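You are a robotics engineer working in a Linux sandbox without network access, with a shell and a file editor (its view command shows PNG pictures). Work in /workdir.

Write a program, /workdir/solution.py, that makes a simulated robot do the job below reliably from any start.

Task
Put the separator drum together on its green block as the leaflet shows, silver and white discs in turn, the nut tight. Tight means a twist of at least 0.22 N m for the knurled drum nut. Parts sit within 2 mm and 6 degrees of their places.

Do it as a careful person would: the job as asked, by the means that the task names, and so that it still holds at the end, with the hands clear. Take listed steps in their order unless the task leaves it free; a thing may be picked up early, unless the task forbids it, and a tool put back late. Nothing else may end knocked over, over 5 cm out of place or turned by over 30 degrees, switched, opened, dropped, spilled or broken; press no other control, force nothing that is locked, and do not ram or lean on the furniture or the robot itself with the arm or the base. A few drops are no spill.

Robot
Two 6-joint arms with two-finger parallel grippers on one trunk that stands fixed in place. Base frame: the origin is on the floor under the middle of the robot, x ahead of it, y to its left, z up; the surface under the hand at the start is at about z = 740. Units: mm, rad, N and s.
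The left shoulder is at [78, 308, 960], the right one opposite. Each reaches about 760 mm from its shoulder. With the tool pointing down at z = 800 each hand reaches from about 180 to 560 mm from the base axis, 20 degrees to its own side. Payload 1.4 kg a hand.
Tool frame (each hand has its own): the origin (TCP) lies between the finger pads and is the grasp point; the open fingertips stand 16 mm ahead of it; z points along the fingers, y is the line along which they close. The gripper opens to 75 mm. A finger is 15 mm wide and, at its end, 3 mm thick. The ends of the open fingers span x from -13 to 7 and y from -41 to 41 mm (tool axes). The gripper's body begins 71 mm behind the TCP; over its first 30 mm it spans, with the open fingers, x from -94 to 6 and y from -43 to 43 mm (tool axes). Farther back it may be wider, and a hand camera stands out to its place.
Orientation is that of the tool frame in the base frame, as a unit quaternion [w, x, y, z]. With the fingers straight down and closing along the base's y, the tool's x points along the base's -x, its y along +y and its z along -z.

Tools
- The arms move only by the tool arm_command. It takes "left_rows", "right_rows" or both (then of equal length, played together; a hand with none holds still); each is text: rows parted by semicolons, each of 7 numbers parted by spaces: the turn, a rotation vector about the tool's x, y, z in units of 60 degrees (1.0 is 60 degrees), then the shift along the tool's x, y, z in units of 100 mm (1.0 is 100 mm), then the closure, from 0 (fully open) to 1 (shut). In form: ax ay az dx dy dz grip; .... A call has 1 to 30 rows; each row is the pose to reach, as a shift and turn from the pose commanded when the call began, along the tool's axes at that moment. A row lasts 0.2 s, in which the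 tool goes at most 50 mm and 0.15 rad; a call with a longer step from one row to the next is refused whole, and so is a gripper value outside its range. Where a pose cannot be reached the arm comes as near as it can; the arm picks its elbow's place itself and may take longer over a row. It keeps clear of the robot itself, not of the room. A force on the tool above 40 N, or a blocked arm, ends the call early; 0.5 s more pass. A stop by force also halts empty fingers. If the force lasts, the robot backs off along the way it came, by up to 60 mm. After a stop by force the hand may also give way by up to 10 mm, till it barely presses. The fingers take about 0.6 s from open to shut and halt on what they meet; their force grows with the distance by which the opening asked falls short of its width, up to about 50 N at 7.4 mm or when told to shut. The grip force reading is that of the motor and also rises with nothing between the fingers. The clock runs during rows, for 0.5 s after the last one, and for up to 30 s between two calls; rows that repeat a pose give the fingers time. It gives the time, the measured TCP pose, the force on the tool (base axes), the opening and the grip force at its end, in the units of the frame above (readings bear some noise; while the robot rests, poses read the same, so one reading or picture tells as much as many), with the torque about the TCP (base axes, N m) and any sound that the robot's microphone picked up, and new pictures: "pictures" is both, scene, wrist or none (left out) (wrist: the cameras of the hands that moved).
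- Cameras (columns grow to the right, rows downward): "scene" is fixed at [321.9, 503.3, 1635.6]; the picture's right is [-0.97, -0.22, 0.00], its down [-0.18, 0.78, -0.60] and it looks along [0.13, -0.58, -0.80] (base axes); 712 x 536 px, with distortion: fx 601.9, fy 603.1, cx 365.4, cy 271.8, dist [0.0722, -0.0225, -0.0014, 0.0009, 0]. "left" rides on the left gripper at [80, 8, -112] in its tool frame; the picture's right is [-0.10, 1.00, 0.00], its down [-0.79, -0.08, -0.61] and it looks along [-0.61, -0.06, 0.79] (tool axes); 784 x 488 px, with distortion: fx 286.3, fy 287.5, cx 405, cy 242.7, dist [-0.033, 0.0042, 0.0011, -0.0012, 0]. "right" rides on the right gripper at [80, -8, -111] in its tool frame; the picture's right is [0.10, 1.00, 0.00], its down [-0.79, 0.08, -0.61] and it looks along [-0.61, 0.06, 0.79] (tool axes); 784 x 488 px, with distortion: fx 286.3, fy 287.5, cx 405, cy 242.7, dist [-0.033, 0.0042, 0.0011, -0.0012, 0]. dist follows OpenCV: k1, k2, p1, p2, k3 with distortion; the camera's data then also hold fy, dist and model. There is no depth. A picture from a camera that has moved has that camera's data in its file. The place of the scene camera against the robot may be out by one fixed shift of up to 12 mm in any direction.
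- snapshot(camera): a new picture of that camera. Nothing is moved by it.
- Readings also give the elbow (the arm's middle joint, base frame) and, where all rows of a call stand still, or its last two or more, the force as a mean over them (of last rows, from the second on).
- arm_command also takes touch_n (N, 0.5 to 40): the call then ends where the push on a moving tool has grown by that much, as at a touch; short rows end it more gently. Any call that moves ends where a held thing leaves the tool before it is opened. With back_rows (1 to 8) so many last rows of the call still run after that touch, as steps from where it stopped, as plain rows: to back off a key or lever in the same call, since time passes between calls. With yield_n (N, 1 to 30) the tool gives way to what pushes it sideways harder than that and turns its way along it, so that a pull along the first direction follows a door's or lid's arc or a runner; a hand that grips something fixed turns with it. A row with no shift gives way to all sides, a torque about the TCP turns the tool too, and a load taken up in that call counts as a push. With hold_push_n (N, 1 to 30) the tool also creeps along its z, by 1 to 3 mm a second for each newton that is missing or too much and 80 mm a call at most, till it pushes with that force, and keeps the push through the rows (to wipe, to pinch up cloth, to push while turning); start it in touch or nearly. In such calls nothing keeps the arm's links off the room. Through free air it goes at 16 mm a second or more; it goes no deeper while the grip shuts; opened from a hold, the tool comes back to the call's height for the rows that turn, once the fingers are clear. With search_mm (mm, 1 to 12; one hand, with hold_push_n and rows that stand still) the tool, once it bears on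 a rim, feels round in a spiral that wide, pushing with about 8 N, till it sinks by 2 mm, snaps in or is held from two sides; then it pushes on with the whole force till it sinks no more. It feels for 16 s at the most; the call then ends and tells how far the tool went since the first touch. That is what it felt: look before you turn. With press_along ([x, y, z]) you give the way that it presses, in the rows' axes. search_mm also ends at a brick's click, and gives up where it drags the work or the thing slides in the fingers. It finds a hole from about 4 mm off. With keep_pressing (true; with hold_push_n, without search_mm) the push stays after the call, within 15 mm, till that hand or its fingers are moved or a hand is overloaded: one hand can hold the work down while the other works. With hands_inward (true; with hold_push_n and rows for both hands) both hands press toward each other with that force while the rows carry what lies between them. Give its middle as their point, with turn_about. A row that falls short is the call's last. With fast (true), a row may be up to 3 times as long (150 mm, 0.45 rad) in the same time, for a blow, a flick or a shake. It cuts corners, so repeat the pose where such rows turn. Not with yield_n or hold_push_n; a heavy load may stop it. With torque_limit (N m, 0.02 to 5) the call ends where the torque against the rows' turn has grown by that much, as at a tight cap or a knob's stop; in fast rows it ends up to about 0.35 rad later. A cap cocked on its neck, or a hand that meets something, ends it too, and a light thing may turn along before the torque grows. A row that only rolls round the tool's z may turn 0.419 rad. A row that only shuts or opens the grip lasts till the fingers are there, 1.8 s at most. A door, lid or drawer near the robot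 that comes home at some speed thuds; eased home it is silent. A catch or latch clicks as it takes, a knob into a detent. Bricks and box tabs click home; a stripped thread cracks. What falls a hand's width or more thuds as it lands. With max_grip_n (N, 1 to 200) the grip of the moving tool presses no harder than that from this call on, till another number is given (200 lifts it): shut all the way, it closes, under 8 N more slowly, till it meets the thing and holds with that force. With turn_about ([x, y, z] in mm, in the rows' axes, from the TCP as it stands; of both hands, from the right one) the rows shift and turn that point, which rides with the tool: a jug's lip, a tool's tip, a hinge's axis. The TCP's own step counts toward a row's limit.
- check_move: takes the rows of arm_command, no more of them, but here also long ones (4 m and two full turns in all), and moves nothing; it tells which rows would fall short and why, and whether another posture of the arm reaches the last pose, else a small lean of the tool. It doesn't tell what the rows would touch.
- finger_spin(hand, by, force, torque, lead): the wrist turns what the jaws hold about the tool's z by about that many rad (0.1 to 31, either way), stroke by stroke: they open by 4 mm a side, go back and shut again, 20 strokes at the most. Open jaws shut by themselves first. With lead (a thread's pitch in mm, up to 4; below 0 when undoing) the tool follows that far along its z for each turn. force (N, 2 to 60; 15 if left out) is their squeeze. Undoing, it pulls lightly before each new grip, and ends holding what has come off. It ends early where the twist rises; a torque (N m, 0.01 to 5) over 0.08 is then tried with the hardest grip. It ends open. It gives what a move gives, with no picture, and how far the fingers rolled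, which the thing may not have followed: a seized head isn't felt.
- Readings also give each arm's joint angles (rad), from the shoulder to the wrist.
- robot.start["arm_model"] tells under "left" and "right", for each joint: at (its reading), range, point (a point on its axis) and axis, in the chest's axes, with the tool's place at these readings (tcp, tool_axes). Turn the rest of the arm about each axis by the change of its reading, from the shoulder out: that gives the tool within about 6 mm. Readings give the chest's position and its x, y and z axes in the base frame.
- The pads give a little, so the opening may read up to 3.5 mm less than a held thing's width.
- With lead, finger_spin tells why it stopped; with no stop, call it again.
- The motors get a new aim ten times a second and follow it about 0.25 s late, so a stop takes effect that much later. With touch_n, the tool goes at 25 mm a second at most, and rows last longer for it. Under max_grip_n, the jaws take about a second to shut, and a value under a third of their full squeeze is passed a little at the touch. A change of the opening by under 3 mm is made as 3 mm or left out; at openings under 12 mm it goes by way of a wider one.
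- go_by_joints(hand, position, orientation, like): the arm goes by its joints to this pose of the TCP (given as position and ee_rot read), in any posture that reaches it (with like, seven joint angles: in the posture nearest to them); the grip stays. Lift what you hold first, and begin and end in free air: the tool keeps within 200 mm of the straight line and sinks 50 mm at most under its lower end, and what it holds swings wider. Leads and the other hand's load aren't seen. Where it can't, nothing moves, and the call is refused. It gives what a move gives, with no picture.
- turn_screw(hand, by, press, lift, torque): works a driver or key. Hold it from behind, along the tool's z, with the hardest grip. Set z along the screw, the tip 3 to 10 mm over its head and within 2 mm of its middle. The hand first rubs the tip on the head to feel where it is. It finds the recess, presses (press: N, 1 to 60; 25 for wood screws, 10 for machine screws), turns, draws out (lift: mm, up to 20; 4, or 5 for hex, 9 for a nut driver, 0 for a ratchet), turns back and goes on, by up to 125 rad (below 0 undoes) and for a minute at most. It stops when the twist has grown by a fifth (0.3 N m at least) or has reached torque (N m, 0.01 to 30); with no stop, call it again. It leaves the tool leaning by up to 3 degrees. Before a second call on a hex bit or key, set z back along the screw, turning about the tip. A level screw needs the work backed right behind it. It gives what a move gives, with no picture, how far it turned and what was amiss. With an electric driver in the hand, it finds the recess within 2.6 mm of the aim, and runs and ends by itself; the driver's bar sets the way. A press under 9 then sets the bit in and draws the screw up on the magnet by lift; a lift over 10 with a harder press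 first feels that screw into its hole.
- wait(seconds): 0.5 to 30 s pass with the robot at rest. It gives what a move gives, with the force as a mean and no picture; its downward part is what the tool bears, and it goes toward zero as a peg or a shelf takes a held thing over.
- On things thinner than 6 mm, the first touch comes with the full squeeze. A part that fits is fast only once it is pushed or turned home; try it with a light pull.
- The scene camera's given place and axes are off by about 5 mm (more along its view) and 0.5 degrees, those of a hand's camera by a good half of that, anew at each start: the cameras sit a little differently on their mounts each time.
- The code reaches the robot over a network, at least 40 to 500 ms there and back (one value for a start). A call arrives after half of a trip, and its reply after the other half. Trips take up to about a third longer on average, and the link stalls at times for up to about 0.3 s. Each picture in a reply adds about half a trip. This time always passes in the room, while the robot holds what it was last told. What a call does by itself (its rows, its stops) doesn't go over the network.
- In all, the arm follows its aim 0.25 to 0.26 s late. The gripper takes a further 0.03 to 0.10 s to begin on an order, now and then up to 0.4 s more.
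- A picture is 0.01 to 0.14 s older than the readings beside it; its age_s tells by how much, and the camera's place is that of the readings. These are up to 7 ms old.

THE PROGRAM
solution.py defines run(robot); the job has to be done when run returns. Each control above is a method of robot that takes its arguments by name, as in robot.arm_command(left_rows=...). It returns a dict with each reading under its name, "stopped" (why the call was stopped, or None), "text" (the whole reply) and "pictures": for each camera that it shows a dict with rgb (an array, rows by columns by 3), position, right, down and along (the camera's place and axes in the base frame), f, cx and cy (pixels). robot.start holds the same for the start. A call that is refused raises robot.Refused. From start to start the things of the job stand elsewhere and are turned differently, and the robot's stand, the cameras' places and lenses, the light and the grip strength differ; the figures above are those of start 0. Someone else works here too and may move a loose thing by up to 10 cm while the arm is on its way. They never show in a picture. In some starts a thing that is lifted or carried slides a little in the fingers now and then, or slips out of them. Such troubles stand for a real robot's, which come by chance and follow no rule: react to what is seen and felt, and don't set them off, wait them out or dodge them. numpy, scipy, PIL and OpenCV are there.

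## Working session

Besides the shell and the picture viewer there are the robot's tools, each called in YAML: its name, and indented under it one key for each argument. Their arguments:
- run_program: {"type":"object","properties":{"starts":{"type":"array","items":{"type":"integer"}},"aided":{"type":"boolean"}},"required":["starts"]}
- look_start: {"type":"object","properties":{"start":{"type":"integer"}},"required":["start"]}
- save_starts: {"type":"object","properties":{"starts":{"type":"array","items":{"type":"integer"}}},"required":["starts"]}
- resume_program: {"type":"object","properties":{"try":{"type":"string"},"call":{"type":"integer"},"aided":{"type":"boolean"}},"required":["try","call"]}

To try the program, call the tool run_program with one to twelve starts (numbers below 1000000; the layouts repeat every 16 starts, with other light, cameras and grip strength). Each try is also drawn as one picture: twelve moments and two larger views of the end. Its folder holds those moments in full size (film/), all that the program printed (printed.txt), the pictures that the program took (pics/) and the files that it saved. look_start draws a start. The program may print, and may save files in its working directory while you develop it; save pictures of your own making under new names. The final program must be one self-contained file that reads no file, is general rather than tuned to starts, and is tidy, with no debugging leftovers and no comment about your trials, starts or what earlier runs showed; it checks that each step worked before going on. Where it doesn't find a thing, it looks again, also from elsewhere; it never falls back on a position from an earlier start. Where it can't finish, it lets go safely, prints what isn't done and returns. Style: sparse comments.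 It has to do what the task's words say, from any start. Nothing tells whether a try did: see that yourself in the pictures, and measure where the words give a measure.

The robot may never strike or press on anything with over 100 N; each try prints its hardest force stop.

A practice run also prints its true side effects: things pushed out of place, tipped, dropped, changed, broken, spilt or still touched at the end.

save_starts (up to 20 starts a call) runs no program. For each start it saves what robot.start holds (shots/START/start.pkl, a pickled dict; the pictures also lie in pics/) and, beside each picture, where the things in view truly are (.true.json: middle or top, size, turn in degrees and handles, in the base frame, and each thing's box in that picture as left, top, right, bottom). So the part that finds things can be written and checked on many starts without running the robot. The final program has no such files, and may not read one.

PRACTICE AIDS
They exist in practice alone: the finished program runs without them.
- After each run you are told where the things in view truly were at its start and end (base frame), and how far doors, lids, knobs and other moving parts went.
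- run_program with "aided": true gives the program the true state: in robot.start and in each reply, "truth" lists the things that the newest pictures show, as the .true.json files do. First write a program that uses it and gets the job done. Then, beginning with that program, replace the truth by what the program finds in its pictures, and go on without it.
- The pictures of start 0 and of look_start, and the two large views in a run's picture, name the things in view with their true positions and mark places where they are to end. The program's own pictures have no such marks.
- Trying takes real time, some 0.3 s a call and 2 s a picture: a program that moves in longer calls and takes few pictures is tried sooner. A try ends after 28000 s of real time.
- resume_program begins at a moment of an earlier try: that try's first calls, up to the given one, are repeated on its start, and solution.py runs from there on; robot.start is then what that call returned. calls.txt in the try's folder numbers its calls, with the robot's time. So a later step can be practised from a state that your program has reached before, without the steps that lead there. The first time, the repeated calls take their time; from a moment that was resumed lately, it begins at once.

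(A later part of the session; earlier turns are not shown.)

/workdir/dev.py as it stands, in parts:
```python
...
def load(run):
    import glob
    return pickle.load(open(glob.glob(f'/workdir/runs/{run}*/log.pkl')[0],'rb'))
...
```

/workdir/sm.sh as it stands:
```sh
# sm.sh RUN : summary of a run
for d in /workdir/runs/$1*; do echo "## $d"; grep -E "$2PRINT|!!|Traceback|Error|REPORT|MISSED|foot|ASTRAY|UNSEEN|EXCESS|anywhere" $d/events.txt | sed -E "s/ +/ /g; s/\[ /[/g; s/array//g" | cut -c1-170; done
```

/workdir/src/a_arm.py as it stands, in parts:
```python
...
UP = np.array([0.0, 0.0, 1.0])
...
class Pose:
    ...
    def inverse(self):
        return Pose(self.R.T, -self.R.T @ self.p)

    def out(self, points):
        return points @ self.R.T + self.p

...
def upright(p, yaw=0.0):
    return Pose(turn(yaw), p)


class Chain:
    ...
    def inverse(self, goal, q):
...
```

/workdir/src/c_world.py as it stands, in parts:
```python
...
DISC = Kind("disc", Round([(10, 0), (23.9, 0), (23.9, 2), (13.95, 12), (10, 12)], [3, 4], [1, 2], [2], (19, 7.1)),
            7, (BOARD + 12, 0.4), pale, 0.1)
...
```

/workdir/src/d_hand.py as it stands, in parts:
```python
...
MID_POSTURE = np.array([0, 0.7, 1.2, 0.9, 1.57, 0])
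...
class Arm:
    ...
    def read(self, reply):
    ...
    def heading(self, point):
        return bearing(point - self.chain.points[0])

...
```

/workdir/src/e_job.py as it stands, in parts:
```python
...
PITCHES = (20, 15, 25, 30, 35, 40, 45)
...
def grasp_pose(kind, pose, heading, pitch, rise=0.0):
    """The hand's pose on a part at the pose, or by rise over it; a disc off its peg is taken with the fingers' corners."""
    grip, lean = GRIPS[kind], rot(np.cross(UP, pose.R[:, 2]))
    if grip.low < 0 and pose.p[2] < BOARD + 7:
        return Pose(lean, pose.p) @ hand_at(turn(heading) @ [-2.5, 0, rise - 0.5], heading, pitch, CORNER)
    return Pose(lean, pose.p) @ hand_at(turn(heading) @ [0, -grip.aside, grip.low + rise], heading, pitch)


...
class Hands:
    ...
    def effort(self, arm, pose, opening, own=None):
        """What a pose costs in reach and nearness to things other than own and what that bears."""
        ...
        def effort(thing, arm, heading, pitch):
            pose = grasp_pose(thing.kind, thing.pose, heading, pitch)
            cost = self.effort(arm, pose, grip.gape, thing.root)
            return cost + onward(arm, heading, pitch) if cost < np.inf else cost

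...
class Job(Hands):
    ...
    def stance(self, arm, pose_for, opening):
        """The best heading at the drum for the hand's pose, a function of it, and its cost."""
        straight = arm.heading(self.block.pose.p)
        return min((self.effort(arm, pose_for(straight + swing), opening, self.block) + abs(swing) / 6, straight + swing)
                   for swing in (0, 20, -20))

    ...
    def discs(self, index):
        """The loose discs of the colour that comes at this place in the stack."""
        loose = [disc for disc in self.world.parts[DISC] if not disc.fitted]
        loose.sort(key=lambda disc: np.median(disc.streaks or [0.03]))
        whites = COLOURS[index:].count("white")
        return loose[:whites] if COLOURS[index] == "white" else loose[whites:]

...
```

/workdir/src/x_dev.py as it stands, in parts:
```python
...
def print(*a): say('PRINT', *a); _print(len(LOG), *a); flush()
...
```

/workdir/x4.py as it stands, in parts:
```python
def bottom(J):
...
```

run_program:
  starts: [18,20,28,21,23,24,25,29,30,31,42,43]
  aided: true

```text
start 18: the program ran to its end; ended at 1401 s after 505 calls; force stops 0; side effects: none; picture: runs/033_start18/film.png
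truly, at the start (base frame, mm): green drum block middle [445.0, 75.0, 752.0], turned -101.0 degrees; drum bottom middle [535.0, -56.0, 794.0], turned -30.0 degrees; rubber sealing ring middle [443.0, -210.0, 761.0], turned 0.0 degrees; disc holder middle [537.0, -210.0, 775.0], turned 0.0 degrees; silver disc middle [401.0, 306.0, 768.0], turned 18.0 degrees; white disc middle [426.0, 230.0, 768.0], turned 18.0 degrees; silver disc middle [447.0, 405.0, 768.0], turned 18.0 degrees; white disc middle [542.0, 352.0, 768.0], turned 18.0 degrees; silver disc middle [567.0, 276.0, 768.0], turned 18.0 degrees; white disc middle [496.0, 253.0, 768.0], turned 18.0 degrees; silver disc middle [376.0, 382.0, 768.0], turned 18.0 degrees; red dividing cone middle [471.0, 329.0, 773.0], turned 18.0 degrees; drum cover middle [439.0, -88.0, 779.0], turned 0.0 degrees; knurled drum nut middle [497.0, -148.0, 756.0], turned 0.0 degrees; peg board middle [471.0, 329.0, 760.0], turned 18.0 degrees; white drying board middle [485.0, -150.0, 749.0], turned 0.0 degrees
truly, at the end (base frame, mm): green drum block middle [445.0, 75.0, 752.0], turned -102.0 degrees; drum bottom middle [445.0, 75.0, 800.0], turned -14.0 degrees; rubber sealing ring middle [446.0, 75.0, 772.0], turned 47.0 degrees; drum cover middle [446.0, 75.0, 803.0], turned 3.0 degrees; knurled drum nut middle [445.0, 75.0, 839.0], turned -24.0 degrees; peg board middle [472.0, 329.0, 760.0], turned 18.0 degrees; white drying board middle [485.0, -150.0, 749.0], turned 0.0 degrees
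505 The drum is together and its nut is tight.

start 20: the program ran to its end; ended at 1246 s after 506 calls; force stops 0; side effects: none; picture: runs/033_start20/film.png
truly, at the start (base frame, mm): green drum block middle [537.0, -83.0, 752.0], turned 153.0 degrees; drum bottom middle [617.0, -224.0, 794.0], turned 176.0 degrees; rubber sealing ring middle [493.0, -360.0, 761.0], turned 0.0 degrees; disc holder middle [587.0, -360.0, 775.0], turned 0.0 degrees; silver disc middle [417.0, 163.0, 768.0], turned -2.0 degrees; white disc middle [414.0, 83.0, 768.0], turned -2.0 degrees; silver disc middle [493.0, 240.0, 768.0], turned -2.0 degrees; white disc middle [564.0, 158.0, 768.0], turned -2.0 degrees; silver disc middle [562.0, 78.0, 768.0], turned -2.0 degrees; white disc middle [488.0, 80.0, 768.0], turned -2.0 degrees; silver disc middle [420.0, 243.0, 768.0], turned -2.0 degrees; red dividing cone middle [491.0, 160.0, 773.0], turned -2.0 degrees; drum cover middle [461.0, -273.0, 779.0], turned 178.0 degrees; knurled drum nut middle [560.0, -307.0, 756.0], turned -175.0 degrees; peg board middle [491.0, 160.0, 760.0], turned -2.0 degrees; noodle machine crank middle [624.0, 644.0, 927.0], turned to 0.0 degrees (shut 0.0, open 360.0)
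truly, at the end (base frame, mm): green drum block middle [537.0, -83.0, 752.0], turned 153.0 degrees; drum bottom middle [537.0, -83.0, 800.0], turned 151.0 degrees; rubber sealing ring middle [536.0, -84.0, 772.0], turned 34.0 degrees; drum cover middle [537.0, -84.0, 803.0], turned -170.0 degrees; knurled drum nut middle [537.0, -83.0, 839.0], turned 158.0 degrees; white drying board middle [535.0, -300.0, 749.0], turned 0.0 degrees; peg board middle [491.0, 160.0, 760.0], turned -2.0 degrees; noodle machine crank middle [624.0, 644.0, 927.0], turned to 0.0 degrees (shut 0.0, open 360.0); noodle tray middle [610.0, 700.0, 852.0], turned 0.0 degrees
truly, parts that move: noodle machine crank turns from 0 (shut) to 360 (open) degrees: 0 at the start, 0 to 0 on the way, 0 at the end
506 The drum is together and its nut is tight.

start 28: the program ran to its end; ended at 554 s after 275 calls; force stops 0; side effects: none; picture: runs/033_start28/film.png
truly, at the start (base frame, mm): green drum block middle [512.0, -9.0, 752.0], turned -93.0 degrees; drum bottom middle [535.0, -170.0, 794.0], turned 14.0 degrees; rubber sealing ring middle [446.0, -300.0, 761.0], turned 2.0 degrees; disc holder middle [540.0, -296.0, 775.0], turned 2.0 degrees; silver disc middle [367.0, 244.0, 768.0], turned -18.0 degrees; white disc middle [343.0, 168.0, 768.0], turned -18.0 degrees; silver disc middle [462.0, 297.0, 768.0], turned -18.0 degrees; white disc middle [508.0, 198.0, 768.0], turned -18.0 degrees; silver disc middle [483.0, 122.0, 768.0], turned -18.0 degrees; white disc middle [413.0, 145.0, 768.0], turned -18.0 degrees; silver disc middle [392.0, 320.0, 768.0], turned -18.0 degrees; red dividing cone middle [438.0, 221.0, 773.0], turned -18.0 degrees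; drum cover middle [420.0, -199.0, 779.0], turned -7.0 degrees; knurled drum nut middle [498.0, -236.0, 756.0], turned 2.0 degrees; peg board middle [438.0, 221.0, 760.0], turned -18.0 degrees; white drying board middle [486.0, -238.0, 749.0], turned 2.0 degrees
truly, at the end (base frame, mm): green drum block middle [512.0, -9.0, 752.0], turned -93.0 degrees; drum bottom middle [512.0, -9.0, 800.0], turned -2.0 degrees; rubber sealing ring middle [512.0, -9.0, 772.0], turned 44.0 degrees; disc holder middle [512.0, -8.0, 798.0], turned 34.0 degrees; silver disc middle [511.0, -8.0, 782.0], turned -42.0 degrees; white disc middle [343.0, 168.0, 768.0], turned -18.0 degrees; silver disc middle [512.0, -9.0, 798.0], turned -56.0 degrees; white disc middle [512.0, -9.0, 794.0], turned -38.0 degrees; silver disc middle [483.0, 122.0, 768.0], turned -18.0 degrees; white disc middle [512.0, -8.0, 786.0], turned -28.0 degrees; silver disc middle [512.0, -9.0, 790.0], turned -55.0 degrees; red dividing cone middle [438.0, 221.0, 773.0], turned -18.0 degrees; drum cover middle [420.0, -199.0, 779.0], turned -7.0 degrees; knurled drum nut middle [498.0, -236.0, 756.0], turned 2.0 degrees; peg board middle [438.0, 221.0, 760.0], turned -18.0 degrees; white drying board middle [486.0, -238.0, 749.0], turned 2.0 degrees
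truly, parts that move: noodle machine crank turns from 0 (shut) to 360 (open) degrees: 0 at the start, 0 to 0 on the way, 0 at the end
7 the drum bottom is not where it was; trying again
23 stopped in row 6 (right hand): the held thing left the tool; the commanded pose is now the measured one; trying again
24 the drum bottom is not in the fingers; trying again
274 the disc is out of reach; trying again
274 the disc is out of reach; trying again
274 the disc is out of reach; trying again
274 the disc is out of reach; trying again
274 the disc is out of reach; trying again
274 the disc is out of reach; trying again
274 the disc is out of reach; trying again
274 the disc is out of reach
274 Not done: white disc 6, silver disc 7, red cone, drum cover, drum nut, tightening

start 21: the program ran to its end; ended at 1350 s after 567 calls; force stops 0; side effects: none; picture: runs/033_start21/film.png
truly, at the start (base frame, mm): green drum block middle [508.0, -23.0, 752.0], turned -86.0 degrees; drum bottom middle [529.0, -177.0, 794.0], turned 16.0 degrees; rubber sealing ring middle [444.0, -310.0, 761.0], turned 4.0 degrees; disc holder middle [434.0, -242.0, 775.0], turned -177.0 degrees; silver disc middle [406.0, 194.0, 768.0], turned 10.0 degrees; white disc middle [419.0, 116.0, 768.0], turned 10.0 degrees; silver disc middle [465.0, 286.0, 768.0], turned 10.0 degrees; white disc middle [551.0, 220.0, 768.0], turned 10.0 degrees; silver disc middle [565.0, 141.0, 768.0], turned 10.0 degrees; white disc middle [492.0, 128.0, 768.0], turned 10.0 degrees; silver disc middle [392.0, 273.0, 768.0], turned 10.0 degrees; red dividing cone middle [479.0, 207.0, 773.0], turned 10.0 degrees; drum cover middle [445.0, -403.0, 769.0], turned -3.0 degrees; knurled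 drum nut middle [538.0, -267.0, 756.0], turned -149.0 degrees; white drying board middle [482.0, -247.0, 749.0], turned 4.0 degrees; peg board middle [479.0, 207.0, 760.0], turned 10.0 degrees
truly, at the end (base frame, mm): green drum block middle [508.0, -23.0, 752.0], turned -86.0 degrees; drum bottom middle [508.0, -23.0, 800.0], turned 2.0 degrees; rubber sealing ring middle [507.0, -23.0, 772.0], turned 37.0 degrees; drum cover middle [508.0, -23.0, 803.0], turned 40.0 degrees; knurled drum nut middle [508.0, -23.0, 839.0], turned -139.0 degrees; white drying board middle [482.0, -247.0, 749.0], turned 4.0 degrees; peg board middle [479.0, 207.0, 760.0], turned 10.0 degrees
truly, parts that move: noodle machine crank turns from 0 (shut) to 360 (open) degrees: 0 at the start, 0 to 0 on the way, 0 at the end
17 the block is not where it was; trying again
567 The drum is together and its nut is tight.

start 23: the program ran to its end; ended at 1092 s after 498 calls; force stops 0; side effects: none; picture: runs/033_start23/film.png
truly, at the start (base frame, mm): green drum block middle [456.0, -82.0, 752.0], turned -92.0 degrees; drum bottom middle [537.0, -234.0, 794.0], turned 12.0 degrees; rubber sealing ring middle [443.0, -360.0, 761.0], turned 0.0 degrees; disc holder middle [537.0, -360.0, 775.0], turned 0.0 degrees; silver disc middle [385.0, 157.0, 768.0], turned 7.0 degrees; white disc middle [395.0, 78.0, 768.0], turned 7.0 degrees; silver disc middle [448.0, 246.0, 768.0], turned 7.0 degrees; white disc middle [531.0, 177.0, 768.0], turned 7.0 degrees; silver disc middle [542.0, 97.0, 768.0], turned 7.0 degrees; white disc middle [468.0, 88.0, 768.0], turned 7.0 degrees; silver disc middle [374.0, 237.0, 768.0], turned 7.0 degrees; red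 dividing cone middle [458.0, 167.0, 773.0], turned 7.0 degrees; drum cover middle [439.0, -238.0, 779.0], turned 0.0 degrees; knurled drum nut middle [497.0, -298.0, 756.0], turned 0.0 degrees; peg board middle [458.0, 167.0, 760.0], turned 7.0 degrees; noodle tray middle [560.0, 700.0, 852.0], turned 0.0 degrees
truly, at the end (base frame, mm): green drum block middle [456.0, -82.0, 752.0], turned -92.0 degrees; drum bottom middle [456.0, -82.0, 800.0], turned -4.0 degrees; rubber sealing ring middle [456.0, -81.0, 772.0], turned 37.0 degrees; drum cover middle [456.0, -82.0, 803.0], turned 10.0 degrees; knurled drum nut middle [456.0, -82.0, 839.0], turned -17.0 degrees; white drying board middle [485.0, -300.0, 749.0], turned 0.0 degrees; peg board middle [458.0, 167.0, 760.0], turned 7.0 degrees; noodle tray middle [560.0, 700.0, 852.0], turned 0.0 degrees
truly, parts that move: noodle machine crank turns from 0 (shut) to 360 (open) degrees: 0 at the start, 0 to 0 on the way, 0 at the end
498 The drum is together and its nut is tight.

start 24: the program ran to its end; ended at 1070 s after 471 calls; force stops 0; side effects: none; picture: runs/033_start24/film.png
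truly, at the start (base frame, mm): green drum block middle [516.0, -34.0, 752.0], turned -36.0 degrees; drum bottom middle [537.0, -184.0, 794.0], turned 12.0 degrees; rubber sealing ring middle [443.0, -310.0, 761.0], turned 0.0 degrees; disc holder middle [537.0, -310.0, 775.0], turned 0.0 degrees; silver disc middle [363.0, 209.0, 768.0], turned 3.0 degrees; white disc middle [367.0, 129.0, 768.0], turned 3.0 degrees; silver disc middle [433.0, 293.0, 768.0], turned 3.0 degrees; white disc middle [511.0, 217.0, 768.0], turned 3.0 degrees; silver disc middle [515.0, 137.0, 768.0], turned 3.0 degrees; white disc middle [441.0, 133.0, 768.0], turned 3.0 degrees; silver disc middle [359.0, 289.0, 768.0], turned 3.0 degrees; red dividing cone middle [437.0, 213.0, 773.0], turned 3.0 degrees; drum cover middle [419.0, -214.0, 779.0], turned 75.0 degrees; knurled drum nut middle [497.0, -248.0, 756.0], turned 0.0 degrees; white drying board middle [485.0, -250.0, 749.0], turned 0.0 degrees; peg board middle [437.0, 213.0, 760.0], turned 3.0 degrees
truly, at the end (base frame, mm): green drum block middle [516.0, -34.0, 752.0], turned -36.0 degrees; drum bottom middle [516.0, -34.0, 800.0], turned 52.0 degrees; rubber sealing ring middle [516.0, -34.0, 772.0], turned 31.0 degrees; drum cover middle [517.0, -34.0, 803.0], turned 82.0 degrees; knurled drum nut middle [516.0, -34.0, 839.0], turned -24.0 degrees; peg board middle [437.0, 213.0, 760.0], turned 3.0 degrees; white drying board middle [485.0, -250.0, 749.0], turned 0.0 degrees
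195 this disc has the other colour; trying again
471 The drum is together and its nut is tight.

start 25: the program ran to its end; ended at 1144 s after 542 calls; force stops 0; side effects: none; picture: runs/033_start25/film.png
truly, at the start (base frame, mm): green drum block middle [464.0, -71.0, 752.0], turned -89.0 degrees; drum bottom middle [515.0, -204.0, 794.0], turned 105.0 degrees; rubber sealing ring middle [443.0, -360.0, 761.0], turned 0.0 degrees; disc holder middle [537.0, -360.0, 775.0], turned 0.0 degrees; silver disc middle [381.0, 156.0, 768.0], turned -2.0 degrees; white disc middle [378.0, 76.0, 768.0], turned -2.0 degrees; silver disc middle [458.0, 233.0, 768.0], turned -2.0 degrees; white disc middle [529.0, 151.0, 768.0], turned -2.0 degrees; silver disc middle [526.0, 71.0, 768.0], turned -2.0 degrees; white disc middle [452.0, 74.0, 768.0], turned -2.0 degrees; silver disc middle [384.0, 236.0, 768.0], turned -2.0 degrees; red dividing cone middle [455.0, 154.0, 773.0], turned -2.0 degrees; drum cover middle [402.0, -238.0, 779.0], turned -140.0 degrees; knurled drum nut middle [497.0, -298.0, 756.0], turned 0.0 degrees; noodle machine crank middle [574.0, 644.0, 927.0], turned to 0.0 degrees (shut 0.0, open 360.0); white drying board middle [485.0, -300.0, 749.0], turned 0.0 degrees
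truly, at the end (base frame, mm): green drum block middle [464.0, -71.0, 752.0], turned -89.0 degrees; drum bottom middle [464.0, -71.0, 800.0], turned 89.0 degrees; rubber sealing ring middle [464.0, -71.0, 772.0], turned 37.0 degrees; drum cover middle [464.0, -71.0, 803.0], turned -131.0 degrees; knurled drum nut middle [464.0, -71.0, 839.0], turned -19.0 degrees; white drying board middle [485.0, -300.0, 749.0], turned 0.0 degrees; peg board middle [455.0, 154.0, 760.0], turned -2.0 degrees; noodle machine crank middle [574.0, 644.0, 927.0], turned to 0.0 degrees (shut 0.0, open 360.0); noodle tray middle [560.0, 700.0, 852.0], turned 0.0 degrees
truly, parts that move: noodle machine crank turns from 0 (shut) to 360 (open) degrees: 0 at the start, 0 to 0 on the way, 0 at the end
303 this disc has the other colour; trying again
307 this disc has the other colour; trying again
542 The drum is together and its nut is tight.

start 29: the program ran to its end; ended at 1314 s after 506 calls; force stops 0; side effects: none; picture: runs/033_start29/film.png
truly, at the start (base frame, mm): green drum block middle [433.0, -105.0, 752.0], turned -180.0 degrees; drum bottom middle [570.0, -289.0, 794.0], turned -87.0 degrees; rubber sealing ring middle [443.0, -360.0, 761.0], turned 0.0 degrees; disc holder middle [537.0, -360.0, 775.0], turned 0.0 degrees; silver disc middle [372.0, 189.0, 768.0], turned -17.0 degrees; white disc middle [349.0, 112.0, 768.0], turned -17.0 degrees; silver disc middle [465.0, 244.0, 768.0], turned -17.0 degrees; white disc middle [514.0, 147.0, 768.0], turned -17.0 degrees; silver disc middle [491.0, 70.0, 768.0], turned -17.0 degrees; white disc middle [420.0, 91.0, 768.0], turned -17.0 degrees; silver disc middle [394.0, 265.0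, 768.0], turned -17.0 degrees; red dividing cone middle [443.0, 168.0, 773.0], turned -17.0 degrees; drum cover middle [559.0, -121.0, 769.0], turned 29.0 degrees; knurled drum nut middle [428.0, -249.0, 756.0], turned -7.0 degrees; white drying board middle [485.0, -300.0, 749.0], turned 0.0 degrees; noodle machine crank middle [574.0, 644.0, 927.0], turned to 0.0 degrees (shut 0.0, open 360.0)
truly, at the end (base frame, mm): green drum block middle [433.0, -105.0, 752.0], turned -180.0 degrees; drum bottom middle [433.0, -105.0, 800.0], turned -92.0 degrees; rubber sealing ring middle [433.0, -105.0, 772.0], turned 40.0 degrees; drum cover middle [434.0, -105.0, 803.0], turned 32.0 degrees; knurled drum nut middle [433.0, -105.0, 839.0], turned -5.0 degrees; white drying board middle [485.0, -300.0, 749.0], turned 0.0 degrees; peg board middle [443.0, 168.0, 760.0], turned -17.0 degrees; noodle machine crank middle [574.0, 644.0, 927.0], turned to 0.0 degrees (shut 0.0, open 360.0); noodle tray middle [560.0, 700.0, 852.0], turned 0.0 degrees
truly, parts that move: noodle machine crank turns from 0 (shut) to 360 (open) degrees: 0 at the start, 0 to 0 on the way, 0 at the end
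506 The drum is together and its nut is tight.

start 30: the program ran to its end; ended at 1090 s after 497 calls; force stops 0; side effects: none; picture: runs/033_start30/film.png
truly, at the start (base frame, mm): green drum block middle [473.0, -72.0, 752.0], turned -9.0 degrees; drum bottom middle [596.0, -142.0, 784.0], turned -179.0 degrees; rubber sealing ring middle [493.0, -360.0, 761.0], turned 0.0 degrees; disc holder middle [587.0, -360.0, 775.0], turned 0.0 degrees; silver disc middle [419.0, 148.0, 768.0], turned 17.0 degrees; white disc middle [441.0, 72.0, 768.0], turned 17.0 degrees; silver disc middle [467.0, 246.0, 768.0], turned 17.0 degrees; white disc middle [560.0, 190.0, 768.0], turned 17.0 degrees; silver disc middle [583.0, 114.0, 768.0], turned 17.0 degrees; white disc middle [512.0, 93.0, 768.0], turned 17.0 degrees; silver disc middle [396.0, 225.0, 768.0], turned 17.0 degrees; red dividing cone middle [490.0, 169.0, 773.0], turned 17.0 degrees; drum cover middle [416.0, -275.0, 775.0], turned 62.0 degrees; knurled drum nut middle [517.0, -279.0, 756.0], turned -122.0 degrees; peg board middle [490.0, 169.0, 760.0], turned 17.0 degrees; noodle tray middle [610.0, 700.0, 852.0], turned 0.0 degrees
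truly, at the end (base frame, mm): green drum block middle [473.0, -72.0, 752.0], turned -9.0 degrees; drum bottom middle [473.0, -72.0, 800.0], turned 169.0 degrees; rubber sealing ring middle [472.0, -72.0, 772.0], turned 33.0 degrees; drum cover middle [472.0, -71.0, 803.0], turned 16.0 degrees; knurled drum nut middle [473.0, -72.0, 839.0], turned -146.0 degrees; white drying board middle [535.0, -300.0, 749.0], turned 0.0 degrees; peg board middle [490.0, 169.0, 760.0], turned 16.0 degrees
364 the drum cover is not where it was; trying again
497 The drum is together and its nut is tight.

start 31: the program ran to its end; ended at 1117 s after 498 calls; force stops 0; side effects: none; picture: runs/033_start31/film.png
truly, at the start (base frame, mm): green drum block middle [507.0, -32.0, 752.0], turned 173.0 degrees; drum bottom middle [537.0, -184.0, 794.0], turned 12.0 degrees; rubber sealing ring middle [443.0, -310.0, 761.0], turned 0.0 degrees; disc holder middle [537.0, -310.0, 775.0], turned 0.0 degrees; silver disc middle [420.0, 176.0, 768.0], turned -4.0 degrees; white disc middle [414.0, 96.0, 768.0], turned -4.0 degrees; silver disc middle [500.0, 250.0, 768.0], turned -4.0 degrees; white disc middle [568.0, 164.0, 768.0], turned -4.0 degrees; silver disc middle [562.0, 85.0, 768.0], turned -4.0 degrees; white disc middle [488.0, 90.0, 768.0], turned -4.0 degrees; silver disc middle [426.0, 255.0, 768.0], turned -4.0 degrees; red dividing cone middle [494.0, 170.0, 773.0], turned -4.0 degrees; drum cover middle [388.0, -189.0, 779.0], turned -93.0 degrees; knurled drum nut middle [497.0, -248.0, 756.0], turned 0.0 degrees; white drying board middle [485.0, -250.0, 749.0], turned 0.0 degrees; noodle machine crank middle [574.0, 694.0, 927.0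], turned to 0.0 degrees (shut 0.0, open 360.0)
truly, at the end (base frame, mm): green drum block middle [507.0, -32.0, 752.0], turned 173.0 degrees; drum bottom middle [507.0, -32.0, 800.0], turned -9.0 degrees; rubber sealing ring middle [507.0, -33.0, 772.0], turned 36.0 degrees; drum cover middle [507.0, -32.0, 803.0], turned -91.0 degrees; knurled drum nut middle [507.0, -32.0, 839.0], turned -23.0 degrees; white drying board middle [485.0, -250.0, 749.0], turned 0.0 degrees; peg board middle [494.0, 170.0, 760.0], turned -4.0 degrees; noodle machine crank middle [574.0, 694.0, 927.0], turned to 0.0 degrees (shut 0.0, open 360.0)
truly, parts that move: noodle machine crank turns from 0 (shut) to 360 (open) degrees: 0 at the start, 0 to 0 on the way, 0 at the end
89 the disc holder is not where it was; trying again
277 this disc has the other colour; trying again
281 this disc has the other colour; trying again
498 The drum is together and its nut is tight.

start 42: the program ran to its end; ended at 1240 s after 496 calls; force stops 0; side effects: none; picture: runs/033_start42/film.png
truly, at the start (base frame, mm): green drum block middle [502.0, 73.0, 752.0], turned -86.0 degrees; drum bottom middle [529.0, -55.0, 794.0], turned -120.0 degrees; rubber sealing ring middle [443.0, -210.0, 761.0], turned 0.0 degrees; disc holder middle [537.0, -210.0, 775.0], turned 0.0 degrees; silver disc middle [408.0, 298.0, 768.0], turned -9.0 degrees; white disc middle [396.0, 219.0, 768.0], turned -9.0 degrees; silver disc middle [493.0, 366.0, 768.0], turned -9.0 degrees; white disc middle [554.0, 276.0, 768.0], turned -9.0 degrees; silver disc middle [542.0, 197.0, 768.0], turned -9.0 degrees; white disc middle [469.0, 208.0, 768.0], turned -9.0 degrees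; silver disc middle [420.0, 377.0, 768.0], turned -9.0 degrees; red dividing cone middle [481.0, 287.0, 773.0], turned -9.0 degrees; drum cover middle [445.0, -304.0, 774.0], turned 71.0 degrees; knurled drum nut middle [497.0, -148.0, 756.0], turned 0.0 degrees; white drying board middle [485.0, -150.0, 749.0], turned 0.0 degrees; peg board middle [481.0, 287.0, 760.0], turned -9.0 degrees
truly, at the end (base frame, mm): green drum block middle [502.0, 73.0, 752.0], turned -86.0 degrees; drum bottom middle [502.0, 73.0, 800.0], turned -88.0 degrees; rubber sealing ring middle [502.0, 73.0, 772.0], turned 40.0 degrees; drum cover middle [503.0, 73.0, 803.0], turned 107.0 degrees; knurled drum nut middle [502.0, 73.0, 839.0], turned 7.0 degrees; peg board middle [481.0, 287.0, 760.0], turned -9.0 degrees; white drying board middle [485.0, -150.0, 749.0], turned 0.0 degrees
496 The drum is together and its nut is tight.

start 43: the program ran to its end; ended at 1270 s after 531 calls; force stops 0; side effects: none; picture: runs/033_start43/film.png
truly, at the start (base frame, mm): green drum block middle [511.0, -120.0, 752.0], turned 149.0 degrees; drum bottom middle [544.0, -256.0, 794.0], turned -65.0 degrees; rubber sealing ring middle [443.0, -410.0, 761.0], turned 0.0 degrees; disc holder middle [537.0, -410.0, 775.0], turned 0.0 degrees; silver disc middle [400.0, 135.0, 768.0], turned -8.0 degrees; white disc middle [389.0, 56.0, 768.0], turned -8.0 degrees; silver disc middle [484.0, 204.0, 768.0], turned -8.0 degrees; white disc middle [547.0, 115.0, 768.0], turned -8.0 degrees; silver disc middle [536.0, 35.0, 768.0], turned -8.0 degrees; white disc middle [462.0, 46.0, 768.0], turned -8.0 degrees; silver disc middle [411.0, 214.0, 768.0], turned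 -8.0 degrees; red dividing cone middle [473.0, 125.0, 773.0], turned -8.0 degrees; drum cover middle [358.0, -296.0, 774.0], turned 7.0 degrees; knurled drum nut middle [529.0, -342.0, 756.0], turned 148.0 degrees; noodle machine crank middle [574.0, 594.0, 927.0], turned to 0.0 degrees (shut 0.0, open 360.0); noodle tray middle [560.0, 650.0, 852.0], turned 0.0 degrees
truly, at the end (base frame, mm): green drum block middle [511.0, -120.0, 752.0], turned 149.0 degrees; drum bottom middle [511.0, -120.0, 800.0], turned -33.0 degrees; rubber sealing ring middle [511.0, -119.0, 772.0], turned 42.0 degrees; drum cover middle [511.0, -120.0, 803.0], turned 23.0 degrees; knurled drum nut middle [511.0, -120.0, 839.0], turned 122.0 degrees; white drying board middle [485.0, -350.0, 749.0], turned 0.0 degrees; noodle machine crank middle [574.0, 594.0, 927.0], turned to 0.0 degrees (shut 0.0, open 360.0); peg board middle [474.0, 125.0, 760.0], turned -8.0 degrees; noodle tray middle [560.0, 650.0, 852.0], turned 0.0 degrees
truly, parts that move: noodle machine crank turns from 0 (shut) to 360 (open) degrees: 0 at the start, 0 to 0 on the way, 0 at the end
15 stopped in row 6 (right hand): the held thing left the tool; the commanded pose is now the measured one; trying again
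16 the drum bottom is not in the fingers; trying again
531 The drum is together and its nut is tight.
```

```bash
cd /workdir
for s in 28 43 21 30 31; do sh sm.sh 033_start$s | grep -v REPORT | head -30; done; grep -h CHECKPOINT runs/033_start18/events.txt | tail -1; ls -la --time-style=full-iso runs/033_start*/film.png | cut -c30-
```

```text
## /workdir/runs/033_start28
 7 look r jump [-1. 0.9 -0.7] blo60/0 hol75/0 UNSEEN:drum bottom UNSEEN:drum bottom
 7 PRINT the drum bottom is not where it was; trying again
 11 found drum bottom anywhere [495. -171.2 750.4] tilt 0 0.59 (([-2.1, 1.6, 0.8]), 0)
 22 !! arm_command stopped in row 6 (right hand): the held thing left the tool; the commanded pose is now the measured one ['stopped in row 6 (right hand): the held thing
 23 PRINT stopped in row 6 (right hand): the held thing left the tool; the commanded pose is now the measured one; trying again
 24 PRINT the drum bottom is not in the fingers; trying again
 28 found drum bottom anywhere [497.9 -171.4 750.2] tilt 0 0.61 (([-2.2, 1.4, 0.6]), 0)
 38 ASTRAY drum bottom [1.9 0.1 1.9 -0. 0.3 -0.1]
 43 foot 17 0.79 0.54 true 16
 45 foot 14 0.55 0.47 true 16
 47 foot 37 0.66 0.65 true 16
 49 foot 45 0.67 0.53 true 16
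 78 ASTRAY sealing ring [3.2 0. -2.9 -3.4 -0.5 1.7]
173 look l jump [0.1 0.2 -0.5] blo39/1 rin54/0 nut70/0 cov60/1 UNSEEN:drum bottom
176 look l jump [-0.1 0. 0.3] blo40/0 rin53/0 nut68/0 cov60/0 UNSEEN:drum bottom
200 look l jump [-0. 0.3 -0.2] blo40/0 hol39/0 rin54/1 nut70/0 cov60/0 UNSEEN:drum bottom
203 look l jump [0.1 0.2 -0.1] blo39/0 rin56/0 nut69/0 cov59/1 UNSEEN:drum bottom
222 look l jump [0.4 0.2 -1. ] blo42/1 hol51/1 rin54/0 nut67/0 cov59/0 UNSEEN:drum bottom
227 look l jump [-0.4 -0.2 -0.3] blo43/0 hol33/0 rin52/1 nut68/0 cov59/1 UNSEEN:drum bottom
231 look l jump [0.2 0.4 -0.4] blo39/0 rin50/1 nut67/0 cov58/0 UNSEEN:drum bottom
236 MISSED [0. 0. 67.3]
239 ASTRAY disc [-0.1 -0. 0.1 0.4 6.9 -1. ]
239 look l jump [0.2 -0.2 0.6] blo40/1 hol60/0 rin58/3 nut68/0 cov59/0 UNSEEN:drum bottom
243 look l jump [-0.7 -0.4 0.2] blo39/5 rin45/3 nut66/0 cov59/0 UNSEEN:drum bottom
266 look l jump [-0.1 0. -0.4] blo39/2 rin57/1 nut71/0 cov60/0 UNSEEN:drum bottom
268 look l jump [0. -0. -0.] blo38/0 rin58/1 nut68/0 cov59/0 UNSEEN:drum bottom
274 PRINT the disc is out of reach; trying again
274 PRINT the disc is out of reach; trying again
274 PRINT the disc is out of reach; trying again
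## /workdir/runs/033_start43
 7 ASTRAY drum bottom [-0.9 -4.2 0.4 0. -0. 0. ]
 14 !! arm_command stopped in row 6 (right hand): the held thing left the tool; the commanded pose is now the measured one ['stopped in row 6 (right hand): the held thing
 15 PRINT stopped in row 6 (right hand): the held thing left the tool; the commanded pose is now the measured one; trying again
 16 PRINT the drum bottom is not in the fingers; trying again
 20 found drum bottom anywhere [550.2 -255.7 749.9] tilt 0 0.59 (([3.3, 0.3, 0.2]), 0)
 35 foot 14 0.63 0.48 true 16
 37 foot 17 0.92 0.65 true 16
 39 foot 15 0.93 0.51 true 16
 41 foot 34 0.69 0.64 true 16
 67 ASTRAY sealing ring [3.6 0.5 -0.9 -0.3 0.2 0.1]
 88 look r jump [-0.3 0. 1.3] blo48/2 bot52/0 UNSEEN:sealing ring
271 look r jump [-0.6 -0.5 -1.2] blo55/1 con49/0 hol57/4 rin60/1 UNSEEN:drum bottom
274 look r jump [0.3 0.1 0.3] blo55/1 con49/0 hol53/3 rin60/1 UNSEEN:drum bottom
279 MISSED [0. 0. 67.3]
282 ASTRAY disc [-0.1 -0. 0.1 -0.1 7.2 0.6]
282 look r jump [-0. 0. 0.3] blo55/3 con50/0 rin58/0 UNSEEN:drum bottom
284 look r jump [-0.1 -0.1 -0.1] blo53/2 con50/0 hol46/1 rin53/0 UNSEEN:drum bottom
315 MISSED [0. 0. 67.3]
334 ASTRAY disc [-1.2 0.3 -1.2 -4.8 -0.1 4. ]
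362 ASTRAY red cone [2.9 -0. 1.5 0.6 3.2 -0.5]
371 look r jump [-0.1 -0.5 -0.1] blo55/2 con56/0 rin53/1 UNSEEN:drum bottom
531 PRINT The drum is together and its nut is tight.
531 EXCESS blo -0.12(0.13) con -0.26(0.19) hol -0.14(0.18) rin 0.33(0.14) nut -0.08(0.23) cov -0.13(0.18) bot 0.08(0.13) dis -0.01(0.17) dis -0.37(0.18) dis 0.22(0.23) di
## /workdir/runs/033_start21
 9 ASTRAY drum bottom [-4.8 2.5 2.9 1.7 0.6 0. ]
 11 ASTRAY drum bottom [1.3 -0.9 -2. -0.3 -0.2 -0. ]
 17 look r jump [-0. 0. -0.] bot48/0 UNSEEN:block UNSEEN:block
 17 PRINT the block is not where it was; trying again
 20 held drum bottom UNSEEN local [20.4 -0.3 48.7] at [294.4 -388.1 891.9] tilt 20.9 open 12.2 true tilt 19 err [-3.5 -0. 5.4]
 20 found block anywhere [510.9 -24.4 740. ] tilt 0 0.59 (([2.9, -1.4, -0.1]), 0)
 24 ASTRAY drum bottom [0.3 0.2 3.2 0.1 -1.2 0.7]
 27 foot 12 0.62 0.45 true 16
 29 foot 14 0.69 0.40 true 17
 31 foot 14 0.70 0.39 true 17
 33 foot 11 0.66 0.47 true 16
 47 MISSED [0. 0. 24.]
 63 MISSED [0. 0. 24.]
123 look r jump [-0.5 -0.5 0.4] blo48/0 bot46/1 UNSEEN:sealing ring
131 look l jump [0.8 0.2 -0.1] blo36/2 hol69/0 rin55/1 nut61/0 cov41/0 UNSEEN:drum bottom
133 look l jump [-0.3 -0.1 -0.2] blo37/1 hol68/2 rin56/0 nut62/0 cov42/0 UNSEEN:drum bottom
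340 MISSED [0. 0. 67.3]
477 look l jump [-0.5 -0.1 -0.8] blo51/1 rin55/2 nut61/0 cov60/1 UNSEEN:drum bottom
567 PRINT The drum is together and its nut is tight.
567 EXCESS blo -0.33(0.13) con 0.03(0.23) hol 0.09(0.18) rin 0.25(0.13) nut 0.05(0.22) cov 0.20(0.16) bot 0.24(0.13) dis 0.02(0.19) dis -0.86(0.18) dis -0.94(0.21) dis 0.
## /workdir/runs/033_start30
 13 ASTRAY drum bottom [3.1 -0.5 -3.2 0. -0.1 0. ]
 24 foot 3 0.85 0.64 true 1
 26 foot 1 0.91 0.52 true 2
 28 foot 0 0.78 0.50 true 2
 30 foot 2 0.77 0.50 true 2
144 look l jump [0.5 0.4 -0.1] blo56/2 hol65/5 rin65/4 UNSEEN:drum bottom
202 look l jump [-0.1 -0.3 -0.5] blo59/1 hol40/1 rin57/2 nut71/0 UNSEEN:drum bottom
206 look l jump [-0.4 -0.4 0.1] blo59/1 hol40/1 rin57/1 UNSEEN:drum bottom
216 ASTRAY disc [-2.5 0.4 0.3 -0.2 -0.9 0. ]
228 look l jump [0.4 -0.1 -0.1] blo60/2 hol51/1 rin60/0 nut70/0 UNSEEN:drum bottom
231 look l jump [0.2 0.4 -0.5] blo59/1 rin58/0 nut70/0 UNSEEN:drum bottom
236 MISSED [0. 0. 67.3]
241 look l jump [-0.2 0.1 -0. ] blo57/2 rin57/0 nut69/0 UNSEEN:drum bottom
264 look l jump [0.2 0.1 -0.3] blo60/2 hol49/0 rin60/0 nut70/0 UNSEEN:drum bottom
268 look l jump [-0.3 -0.1 -0.4] blo58/2 rin59/0 nut72/0 UNSEEN:drum bottom
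289 look l jump [0.4 0.1 -0.4] blo60/2 rin62/0 nut67/0 UNSEEN:drum bottom
315 look l jump [-0.3 0.5 -1.5] blo59/0 rin62/0 nut73/0 UNSEEN:drum bottom
318 look l jump [0.2 0.7 -0.3] blo59/2 rin57/0 UNSEEN:drum bottom
323 MISSED [0. 0. 67.3]
364 look r jump [0.4 0.3 -0. ] blo56/2 con40/0 rin50/0 bot41/0 UNSEEN:drum cover UNSEEN:drum cover
364 PRINT the drum cover is not where it was; trying again
366 found drum cover anywhere [379.9 -208.6 740.2] tilt 0 0.56 (([-1.2, 1.6, 0.2]), 0)
422 look l jump [-0.7 0.6 -1.3] blo43/1 nut58/0 cov61/1 UNSEEN:sealing ring
497 PRINT The drum is together and its nut is tight.
497 EXCESS blo -0.10(0.13) con -0.93(0.19) hol 0.21(0.20) rin 0.34(0.14) nut 0.31(0.23) cov 0.02(0.20) bot 0.14(0.14) dis -0.54(0.19) dis 0.15(0.20) dis 0.24(0.24) dis -0
## /workdir/runs/033_start31
 9 ASTRAY drum bottom [0.9 3.4 0.3 0. -0.1 -0. ]
 20 foot 11 0.63 0.41 true 12
 22 foot 14 0.66 0.38 true 12
 24 foot 11 0.82 0.40 true 13
 26 foot 13 0.84 0.46 true 12
 54 ASTRAY sealing ring [2.8 0.3 -0.7 -1.1 -0.2 0.5]
 77 look r jump [0.4 -0.4 0.1] blo49/1 rin61/0 UNSEEN:drum bottom
 89 look r jump [0.3 1.4 0.5] nut61/1 UNSEEN:disc holder UNSEEN:disc holder
 89 PRINT the disc holder is not where it was; trying again
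 93 found disc holder anywhere [558.9 -269.7 748.9] tilt 0 0.77 (([6.8, -0.7, -0.9]), 0)
151 look l jump [-0. 0.7 -0.9] blo39/0 hol54/6 rin61/0 nut71/0 cov62/2 UNSEEN:drum bottom
154 look l jump [-0. -0.5 0.5] blo41/0 hol58/3 rin57/0 nut69/0 cov61/2 UNSEEN:drum bottom
156 look l jump [0. 0. -0.8] blo40/1 hol47/7 rin47/2 UNSEEN:drum bottom
160 look l jump [0.3 -0.1 0.7] blo40/0 hol62/1 rin55/1 nut67/0 cov59/1 UNSEEN:drum bottom
211 look l jump [0.3 0.7 0.2] blo41/0 hol63/5 rin60/6 nut72/0 cov62/1 UNSEEN:drum bottom
214 look l jump [-0.2 -0.7 0.1] blo42/0 hol61/2 rin58/1 nut70/0 cov62/0 UNSEEN:drum bottom
218 look l jump [-0.6 -0. -0.4] blo43/1 hol62/1 rin59/1 nut66/0 cov60/0 UNSEEN:drum bottom
239 look l jump [-0.1 0. -0.2] blo42/0 hol58/0 rin58/1 nut70/0 cov61/0 UNSEEN:drum bottom
241 look l jump [-0.1 -0.3 0. ] blo42/0 rin59/1 nut68/0 cov59/0 UNSEEN:drum bottom
260 look l jump [0.5 1.1 -0.8] blo41/0 hol60/1 rin60/1 nut70/0 cov61/1 UNSEEN:drum bottom
265 look l jump [-0. -0.1 -0.2] blo41/0 rin57/0 nut70/0 cov59/0 UNSEEN:drum bottom
277 PRINT this disc has the other colour; trying again
281 PRINT this disc has the other colour; trying again
419 look l jump [0.2 1. -1.5] rin57/1 nut48/1 cov46/1 UNSEEN:block
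435 look r jump [0.1 -0.5 1.2] rin65/0 nut59/0 cov57/1 bot51/0 UNSEEN:block
444 look r jump [0.9 -0.1 1.5] rin63/0 nut58/0 cov56/1 bot54/1 UNSEEN:block
462 look r jump [-0.4 -0.7 0.1] rin68/0 nut60/0 cov55/0 bot53/1 UNSEEN:block
471 look r jump [0.3 -0.5 1.7] rin69/0 nut58/1 cov51/0 bot57/1 UNSEEN:block
483 look r jump [-0.2 -0.5 0.6] rin69/0 nut56/0 cov56/1 bot58/1 UNSEEN:block
418 CHECKPOINT call 417 real 1793
798 1970-01-01 00:00:00.000000000 +0000 runs/033_start18/film.png
894 1970-01-01 00:00:00.000000000 +0000 runs/033_start20/film.png
406 1970-01-01 00:00:00.000000000 +0000 runs/033_start21/film.png
490 1970-01-01 00:00:00.000000000 +0000 runs/033_start23/film.png
310 1970-01-01 00:00:00.000000000 +0000 runs/033_start24/film.png
626 1970-01-01 00:00:00.000000000 +0000 runs/033_start25/film.png
572 1970-01-01 00:00:00.000000000 +0000 runs/033_start28/film.png
081 1970-01-01 00:00:00.000000000 +0000 runs/033_start29/film.png
799 1970-01-01 00:00:00.000000000 +0000 runs/033_start30/film.png
315 1970-01-01 00:00:00.000000000 +0000 runs/033_start31/film.png
749 1970-01-01 00:00:00.000000000 +0000 runs/033_start42/film.png
757 1970-01-01 00:00:00.000000000 +0000 runs/033_start43/film.png
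```

```bash
cd /workdir && cat dev.py | head -40; cat t19.py; ls runs/033_start28 | head -40; grep PLAN runs/033_start28/events.txt | cut -c1-220
```

```text
import pickle,json,time,sys,os
exec(''.join(open('/workdir/src/'+f).read() for f in ('a_arm.py','b_vision.py','c_world.py','d_hand.py','e_job.py') if os.path.exists('/workdir/src/'+f)))
from mont import mont
np.set_printoptions(precision=2,suppress=True,linewidth=200)
NAMES={'green drum block':BLOCK,'drum bottom':BOTTOM,'rubber sealing ring':RING,'disc holder':HOLDER,'silver disc':DISC,'white disc':DISC,'red dividing cone':CONE,'drum cover':COVER,'knurled drum nut':NUT}
def draw(v,items,scale=1,col=(255,0,255)):
    im=np.clip(v.smooth,0,255).astype(np.uint8); im[v.free==0]=im[v.free==0]//2+np.array([40,0,0],np.uint8)
    im=cv2.resize(im,None,fx=scale,fy=scale,interpolation=cv2.INTER_CUBIC)
    for i,(sh,po) in enumerate(items):
        P,_,_=v.outline(sh,po,items[:i]+items[i+1:])
        for u in v.project(po.out(P)): cv2.circle(im,tuple(np.round((u+.5)*scale-.5).astype(int)),1 if scale>2 else 0,col,-1)
    return im
def err(thing,truth):
    c=thing.pose.out(UP*thing.shape.height/2); ts=[t for t in truth if NAMES.get(t['name']) is thing.kind]
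    if not ts: return None,None
    t=min(ts,key=lambda t:norm(c-t['centre'])); return c-t['centre'],t
class Fake:
    def __init__(s,start): s.start=start
KN={k.name:k for k in KINDS}
def load(run):
    import glob
    return pickle.load(open(glob.glob(f'/workdir/runs/{run}*/log.pkl')[0],'rb'))
def picture(LOG,i,side): 
    p=dict(LOG[i][2]['pictures'][side]); p['rgb']=cv2.imdecode(p['rgb'],1); return p
def shot(LOG,SHOTS,n):
    """n = the number shown in events.txt"""
    i,side,cam,free,things=[s for s in SHOTS if s[0]==n-1][0]
    p=picture(LOG,i,side); v=View(p); v.camera=Pose(*cam); v.free=cv2.imdecode(free,0); v.rgb=p['rgb']; v.truth=LOG[i][2].get('truth')
    return v,[(KN[t[0]],Pose(t[1],t[2]),t[3]) for t in things]
from dev import *
import glob
class Stop(Exception): pass
def setup(n):
    J=Job(Fake(pickle.load(open(f'shots/{n}/start.pkl','rb')))); T=[]
    for f in glob.glob(f'shots/{n}/pics/*.true.json'):
        for t in json.load(open(f))['things']:
            if t['name'] in NAMES and not any(u['centre']==t['centre'] for u in T): T.append(t)
    for t in T:
        th=J.world.missing(NAMES[t['name']])[0]; th.found=True; th.local=upright([*t['centre'][:2],t['foot_top_z'][0]],t['yaw'])
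    return J
def elbow(arm,pose): 
    q=arm.solve(pose+UP*headroom(arm,pose),0); return q[2] if q is not None else 0
if __name__=='__main__':
  for n in map(int,sys.argv[1:]):
    J=setup(n); out=[]; b=J.block.pose
    def ap(arm,thing,heading,pitch):
        seat=b.out(UP*(SOCKET+SEATS[thing.kind])); c,h=J.stance(arm,lambda h:grasp_pose(thing.kind,upright(seat),h,pitch),GRIPS[thing.kind].gape)
        out.append('%s %s%d %.2f/%.2f'%(thing.name.split()[-1][:3],arm.side[0],pitch,elbow(arm,grasp_pose(thing.kind,thing.pose,heading,pitch)),elbow(arm,grasp_pose(thing.kind,upright(seat+UP*70),h,pitch)))); raise Stop(thing)
    J.approach=ap; J.find=lambda k:0
    for kind in (BOTTOM,RING,HOLDER,DISC,CONE,COVER,NUT):
        if not J.world.parts[kind][0].found: continue
        try: J.fetch(kind,b.out(UP*(SOCKET+SEATS[kind]*(kind is not BOTTOM))),lambda:[t for t in J.world.parts[kind] if t.found])
        except Stop as e:
            th=e.args[0]; th.reset(J.block if kind is BOTTOM else J.bottom,upright(UP*SEATS[kind]),np.ones(6))
        except Trouble as e: out.append(str(e))
    J.centre_ring=lambda:0
    def tr(arm,goal,*a):
        out.append('TIGHT %s pitch %.0f'%(arm.side[0],180-goal.tilt)); raise Stop
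    import dev; J.travel=tr; ch=dev.cheapest
    def c2(o,e):
        r=ch(o,e); out.append('swing %s %.2f'%(r[-1],elbow(r[0],grasp_pose(NUT,J.nut.pose,r[0].heading(J.nut.pose.p)+r[2],r[1])))); return r
    dev.cheapest=c2
    try: J.tighten_nut()
    except Stop: pass
    dev.cheapest=ch
    print(n,' | '.join(out),flush=True)
calls.txt
ck0.pkl
ck125.pkl
ck159.pkl
ck182.pkl
ck209.pkl
ck23.pkl
ck249.pkl
ck273.pkl
ck67.pkl
ck99.pkl
events.txt
film
film.png
log.pkl
pics
printed.txt
solution.py
  3 PLAN drum bottom [ 533.2 -166.5  749.4] right swing 0 pitch 30 [] drum bottom
 11 PLAN drum bottom [ 494.8 -171.3  750.7] right swing 0 pitch 30 [] drum bottom
 28 PLAN drum bottom [ 497.9 -171.4  750.2] right swing 0 pitch 30 [] drum bottom
 68 PLAN sealing ring [ 445.9 -297.8  759.5] right swing 0 pitch 25 [] None
100 PLAN disc holder [ 539.6 -293.4  750.1] right swing 0 pitch 25 [] disc holder
132 PLAN disc [364.1 247.1 762.3] left swing 0 pitch 25 [2.8] silver disc
160 PLAN disc [410.3 147.7 762.4] left swing 0 pitch 25 [1.  0.8 0.7 0.7 0.7 0.6 1.3 0.7 0.7 0.7 0.6 1.1 1.3] white disc
183 PLAN disc [388.5 322.8 762.4] left swing 0 pitch 25 [ 1.8  9.  11.4  8.3] silver disc
210 PLAN disc [505.1 201.2 762.5] left swing 0 pitch 25 [1.9 1.8 1.8] white disc
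250 PLAN disc [459.2 299.8 762.2] left swing 0 pitch 25 [ 4.  14.   6.6  8.9  7.4 10.9 12.7  3.6  4.4  4.6] silver disc
```

```bash
cd /workdir && cat > ck.py <<'EOF'
"""restore a checkpoint offline:  from ck import *;  J=ck('033_start28/ck273.pkl')"""
import pickle
_s=''.join(open('/workdir/src/'+f).read() for f in ('a_arm.py','b_vision.py','c_world.py','d_hand.py','e_job.py'))
exec(_s)
np.set_printoptions(precision=2,suppress=True,linewidth=200)
def ck(path):
    G=globals()
    class U(pickle.Unpickler):
        def persistent_load(s,k): return None if k=='robot' else G[k[6:]].shape if k.startswith('shape:') else G[k]
    return U(open('/workdir/runs/'+path,'rb')).load()
EOF
cat > t22.py <<'EOF'
from ck import *
J=ck('033_start28/ck273.pkl')
for d in J.world.parts[DISC]:
    if not d.fitted: print(d.pose.p,d.pose.tilt,np.array(d.streaks)*100)
d=J.discs(5)[0]; print(d.pose.p)
for arm in J.arms.values():
  for pitch in PITCHES:
    seat=J.bottom.pose.out(UP*40)
    at=J.stance(arm, lambda heading: grasp_pose(DISC, upright(seat), heading, pitch), 70)[0]
    row=[]
    for sw in (0,15,-15,30,-30,50,-50,70,-70):
        pose=grasp_pose(DISC,d.pose,arm.heading(d.pose.p)+sw,pitch)
        row.append(J.effort(arm,pose,70,d))
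    pose=grasp_pose(DISC,d.pose,arm.heading(d.pose.p),pitch)
    q=arm.chain.inverse(pose,MID_POSTURE + [np.radians(arm.heading(pose.p)) * arm.chain.axes[0, 2], 0, 0, 0, 0, 0])
    print(arm.side,pitch,'%.0f'%at,np.array(row).round(),q)
print(arm.chain.limits.T, J.arms['left'].errors, J.arms['right'].errors)
EOF
OMP_NUM_THREADS=1 python3 t22.py
```

```text
[480.66 125.06 762.19] 0.11351682694227934 [ 5.82 12.62 11.14 11.07 10.71  4.91  6.03  3.42  8.43 10.69  6.91  8.44  6.79]
[686.19  11.85 762.28] 0.029190175137313208 [3.4]
[686.19  11.85 762.28]
right 20 38 [inf inf inf inf inf inf inf inf inf] None
right 15 inf [inf inf inf inf inf inf inf inf inf] None
right 25 27 [inf inf inf inf inf inf inf inf inf] None
right 30 27 [inf inf inf inf inf inf inf inf inf] None
right 35 27 [inf inf inf inf inf inf inf inf inf] None
right 40 27 [inf inf inf inf inf inf inf inf inf] None
right 45 27 [inf inf inf inf inf inf inf inf inf] None
left 20 49 [inf inf inf inf inf inf inf inf inf] None
left 15 inf [inf inf inf inf inf inf inf inf inf] None
left 25 28 [inf inf inf inf inf inf inf inf inf] None
left 30 27 [inf inf inf inf inf inf inf inf inf] None
left 35 27 [inf inf inf inf inf inf inf inf inf] None
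left 40 27 [inf inf inf inf inf inf inf inf inf] None
left 45 27 [inf inf inf inf inf inf inf inf inf] None
[[-2.58 -1.54  0.03 -1.54  0.03 -2.06]
 [ 3.02  2.06  3.05  1.54  3.11  2.06]] [[ 0.    0.   -0.   -0.02  0.03 -0.02]
 [ 0.    0.01 -0.   -0.    0.    0.  ]
 [-0.    0.   -0.    0.    0.   -0.  ]] [[-0.   -0.    0.01 -0.02 -0.    0.02]
 [ 0.    0.01 -0.   -0.   -0.   -0.  ]
 [-0.    0.   -0.   -0.    0.    0.  ]]
```

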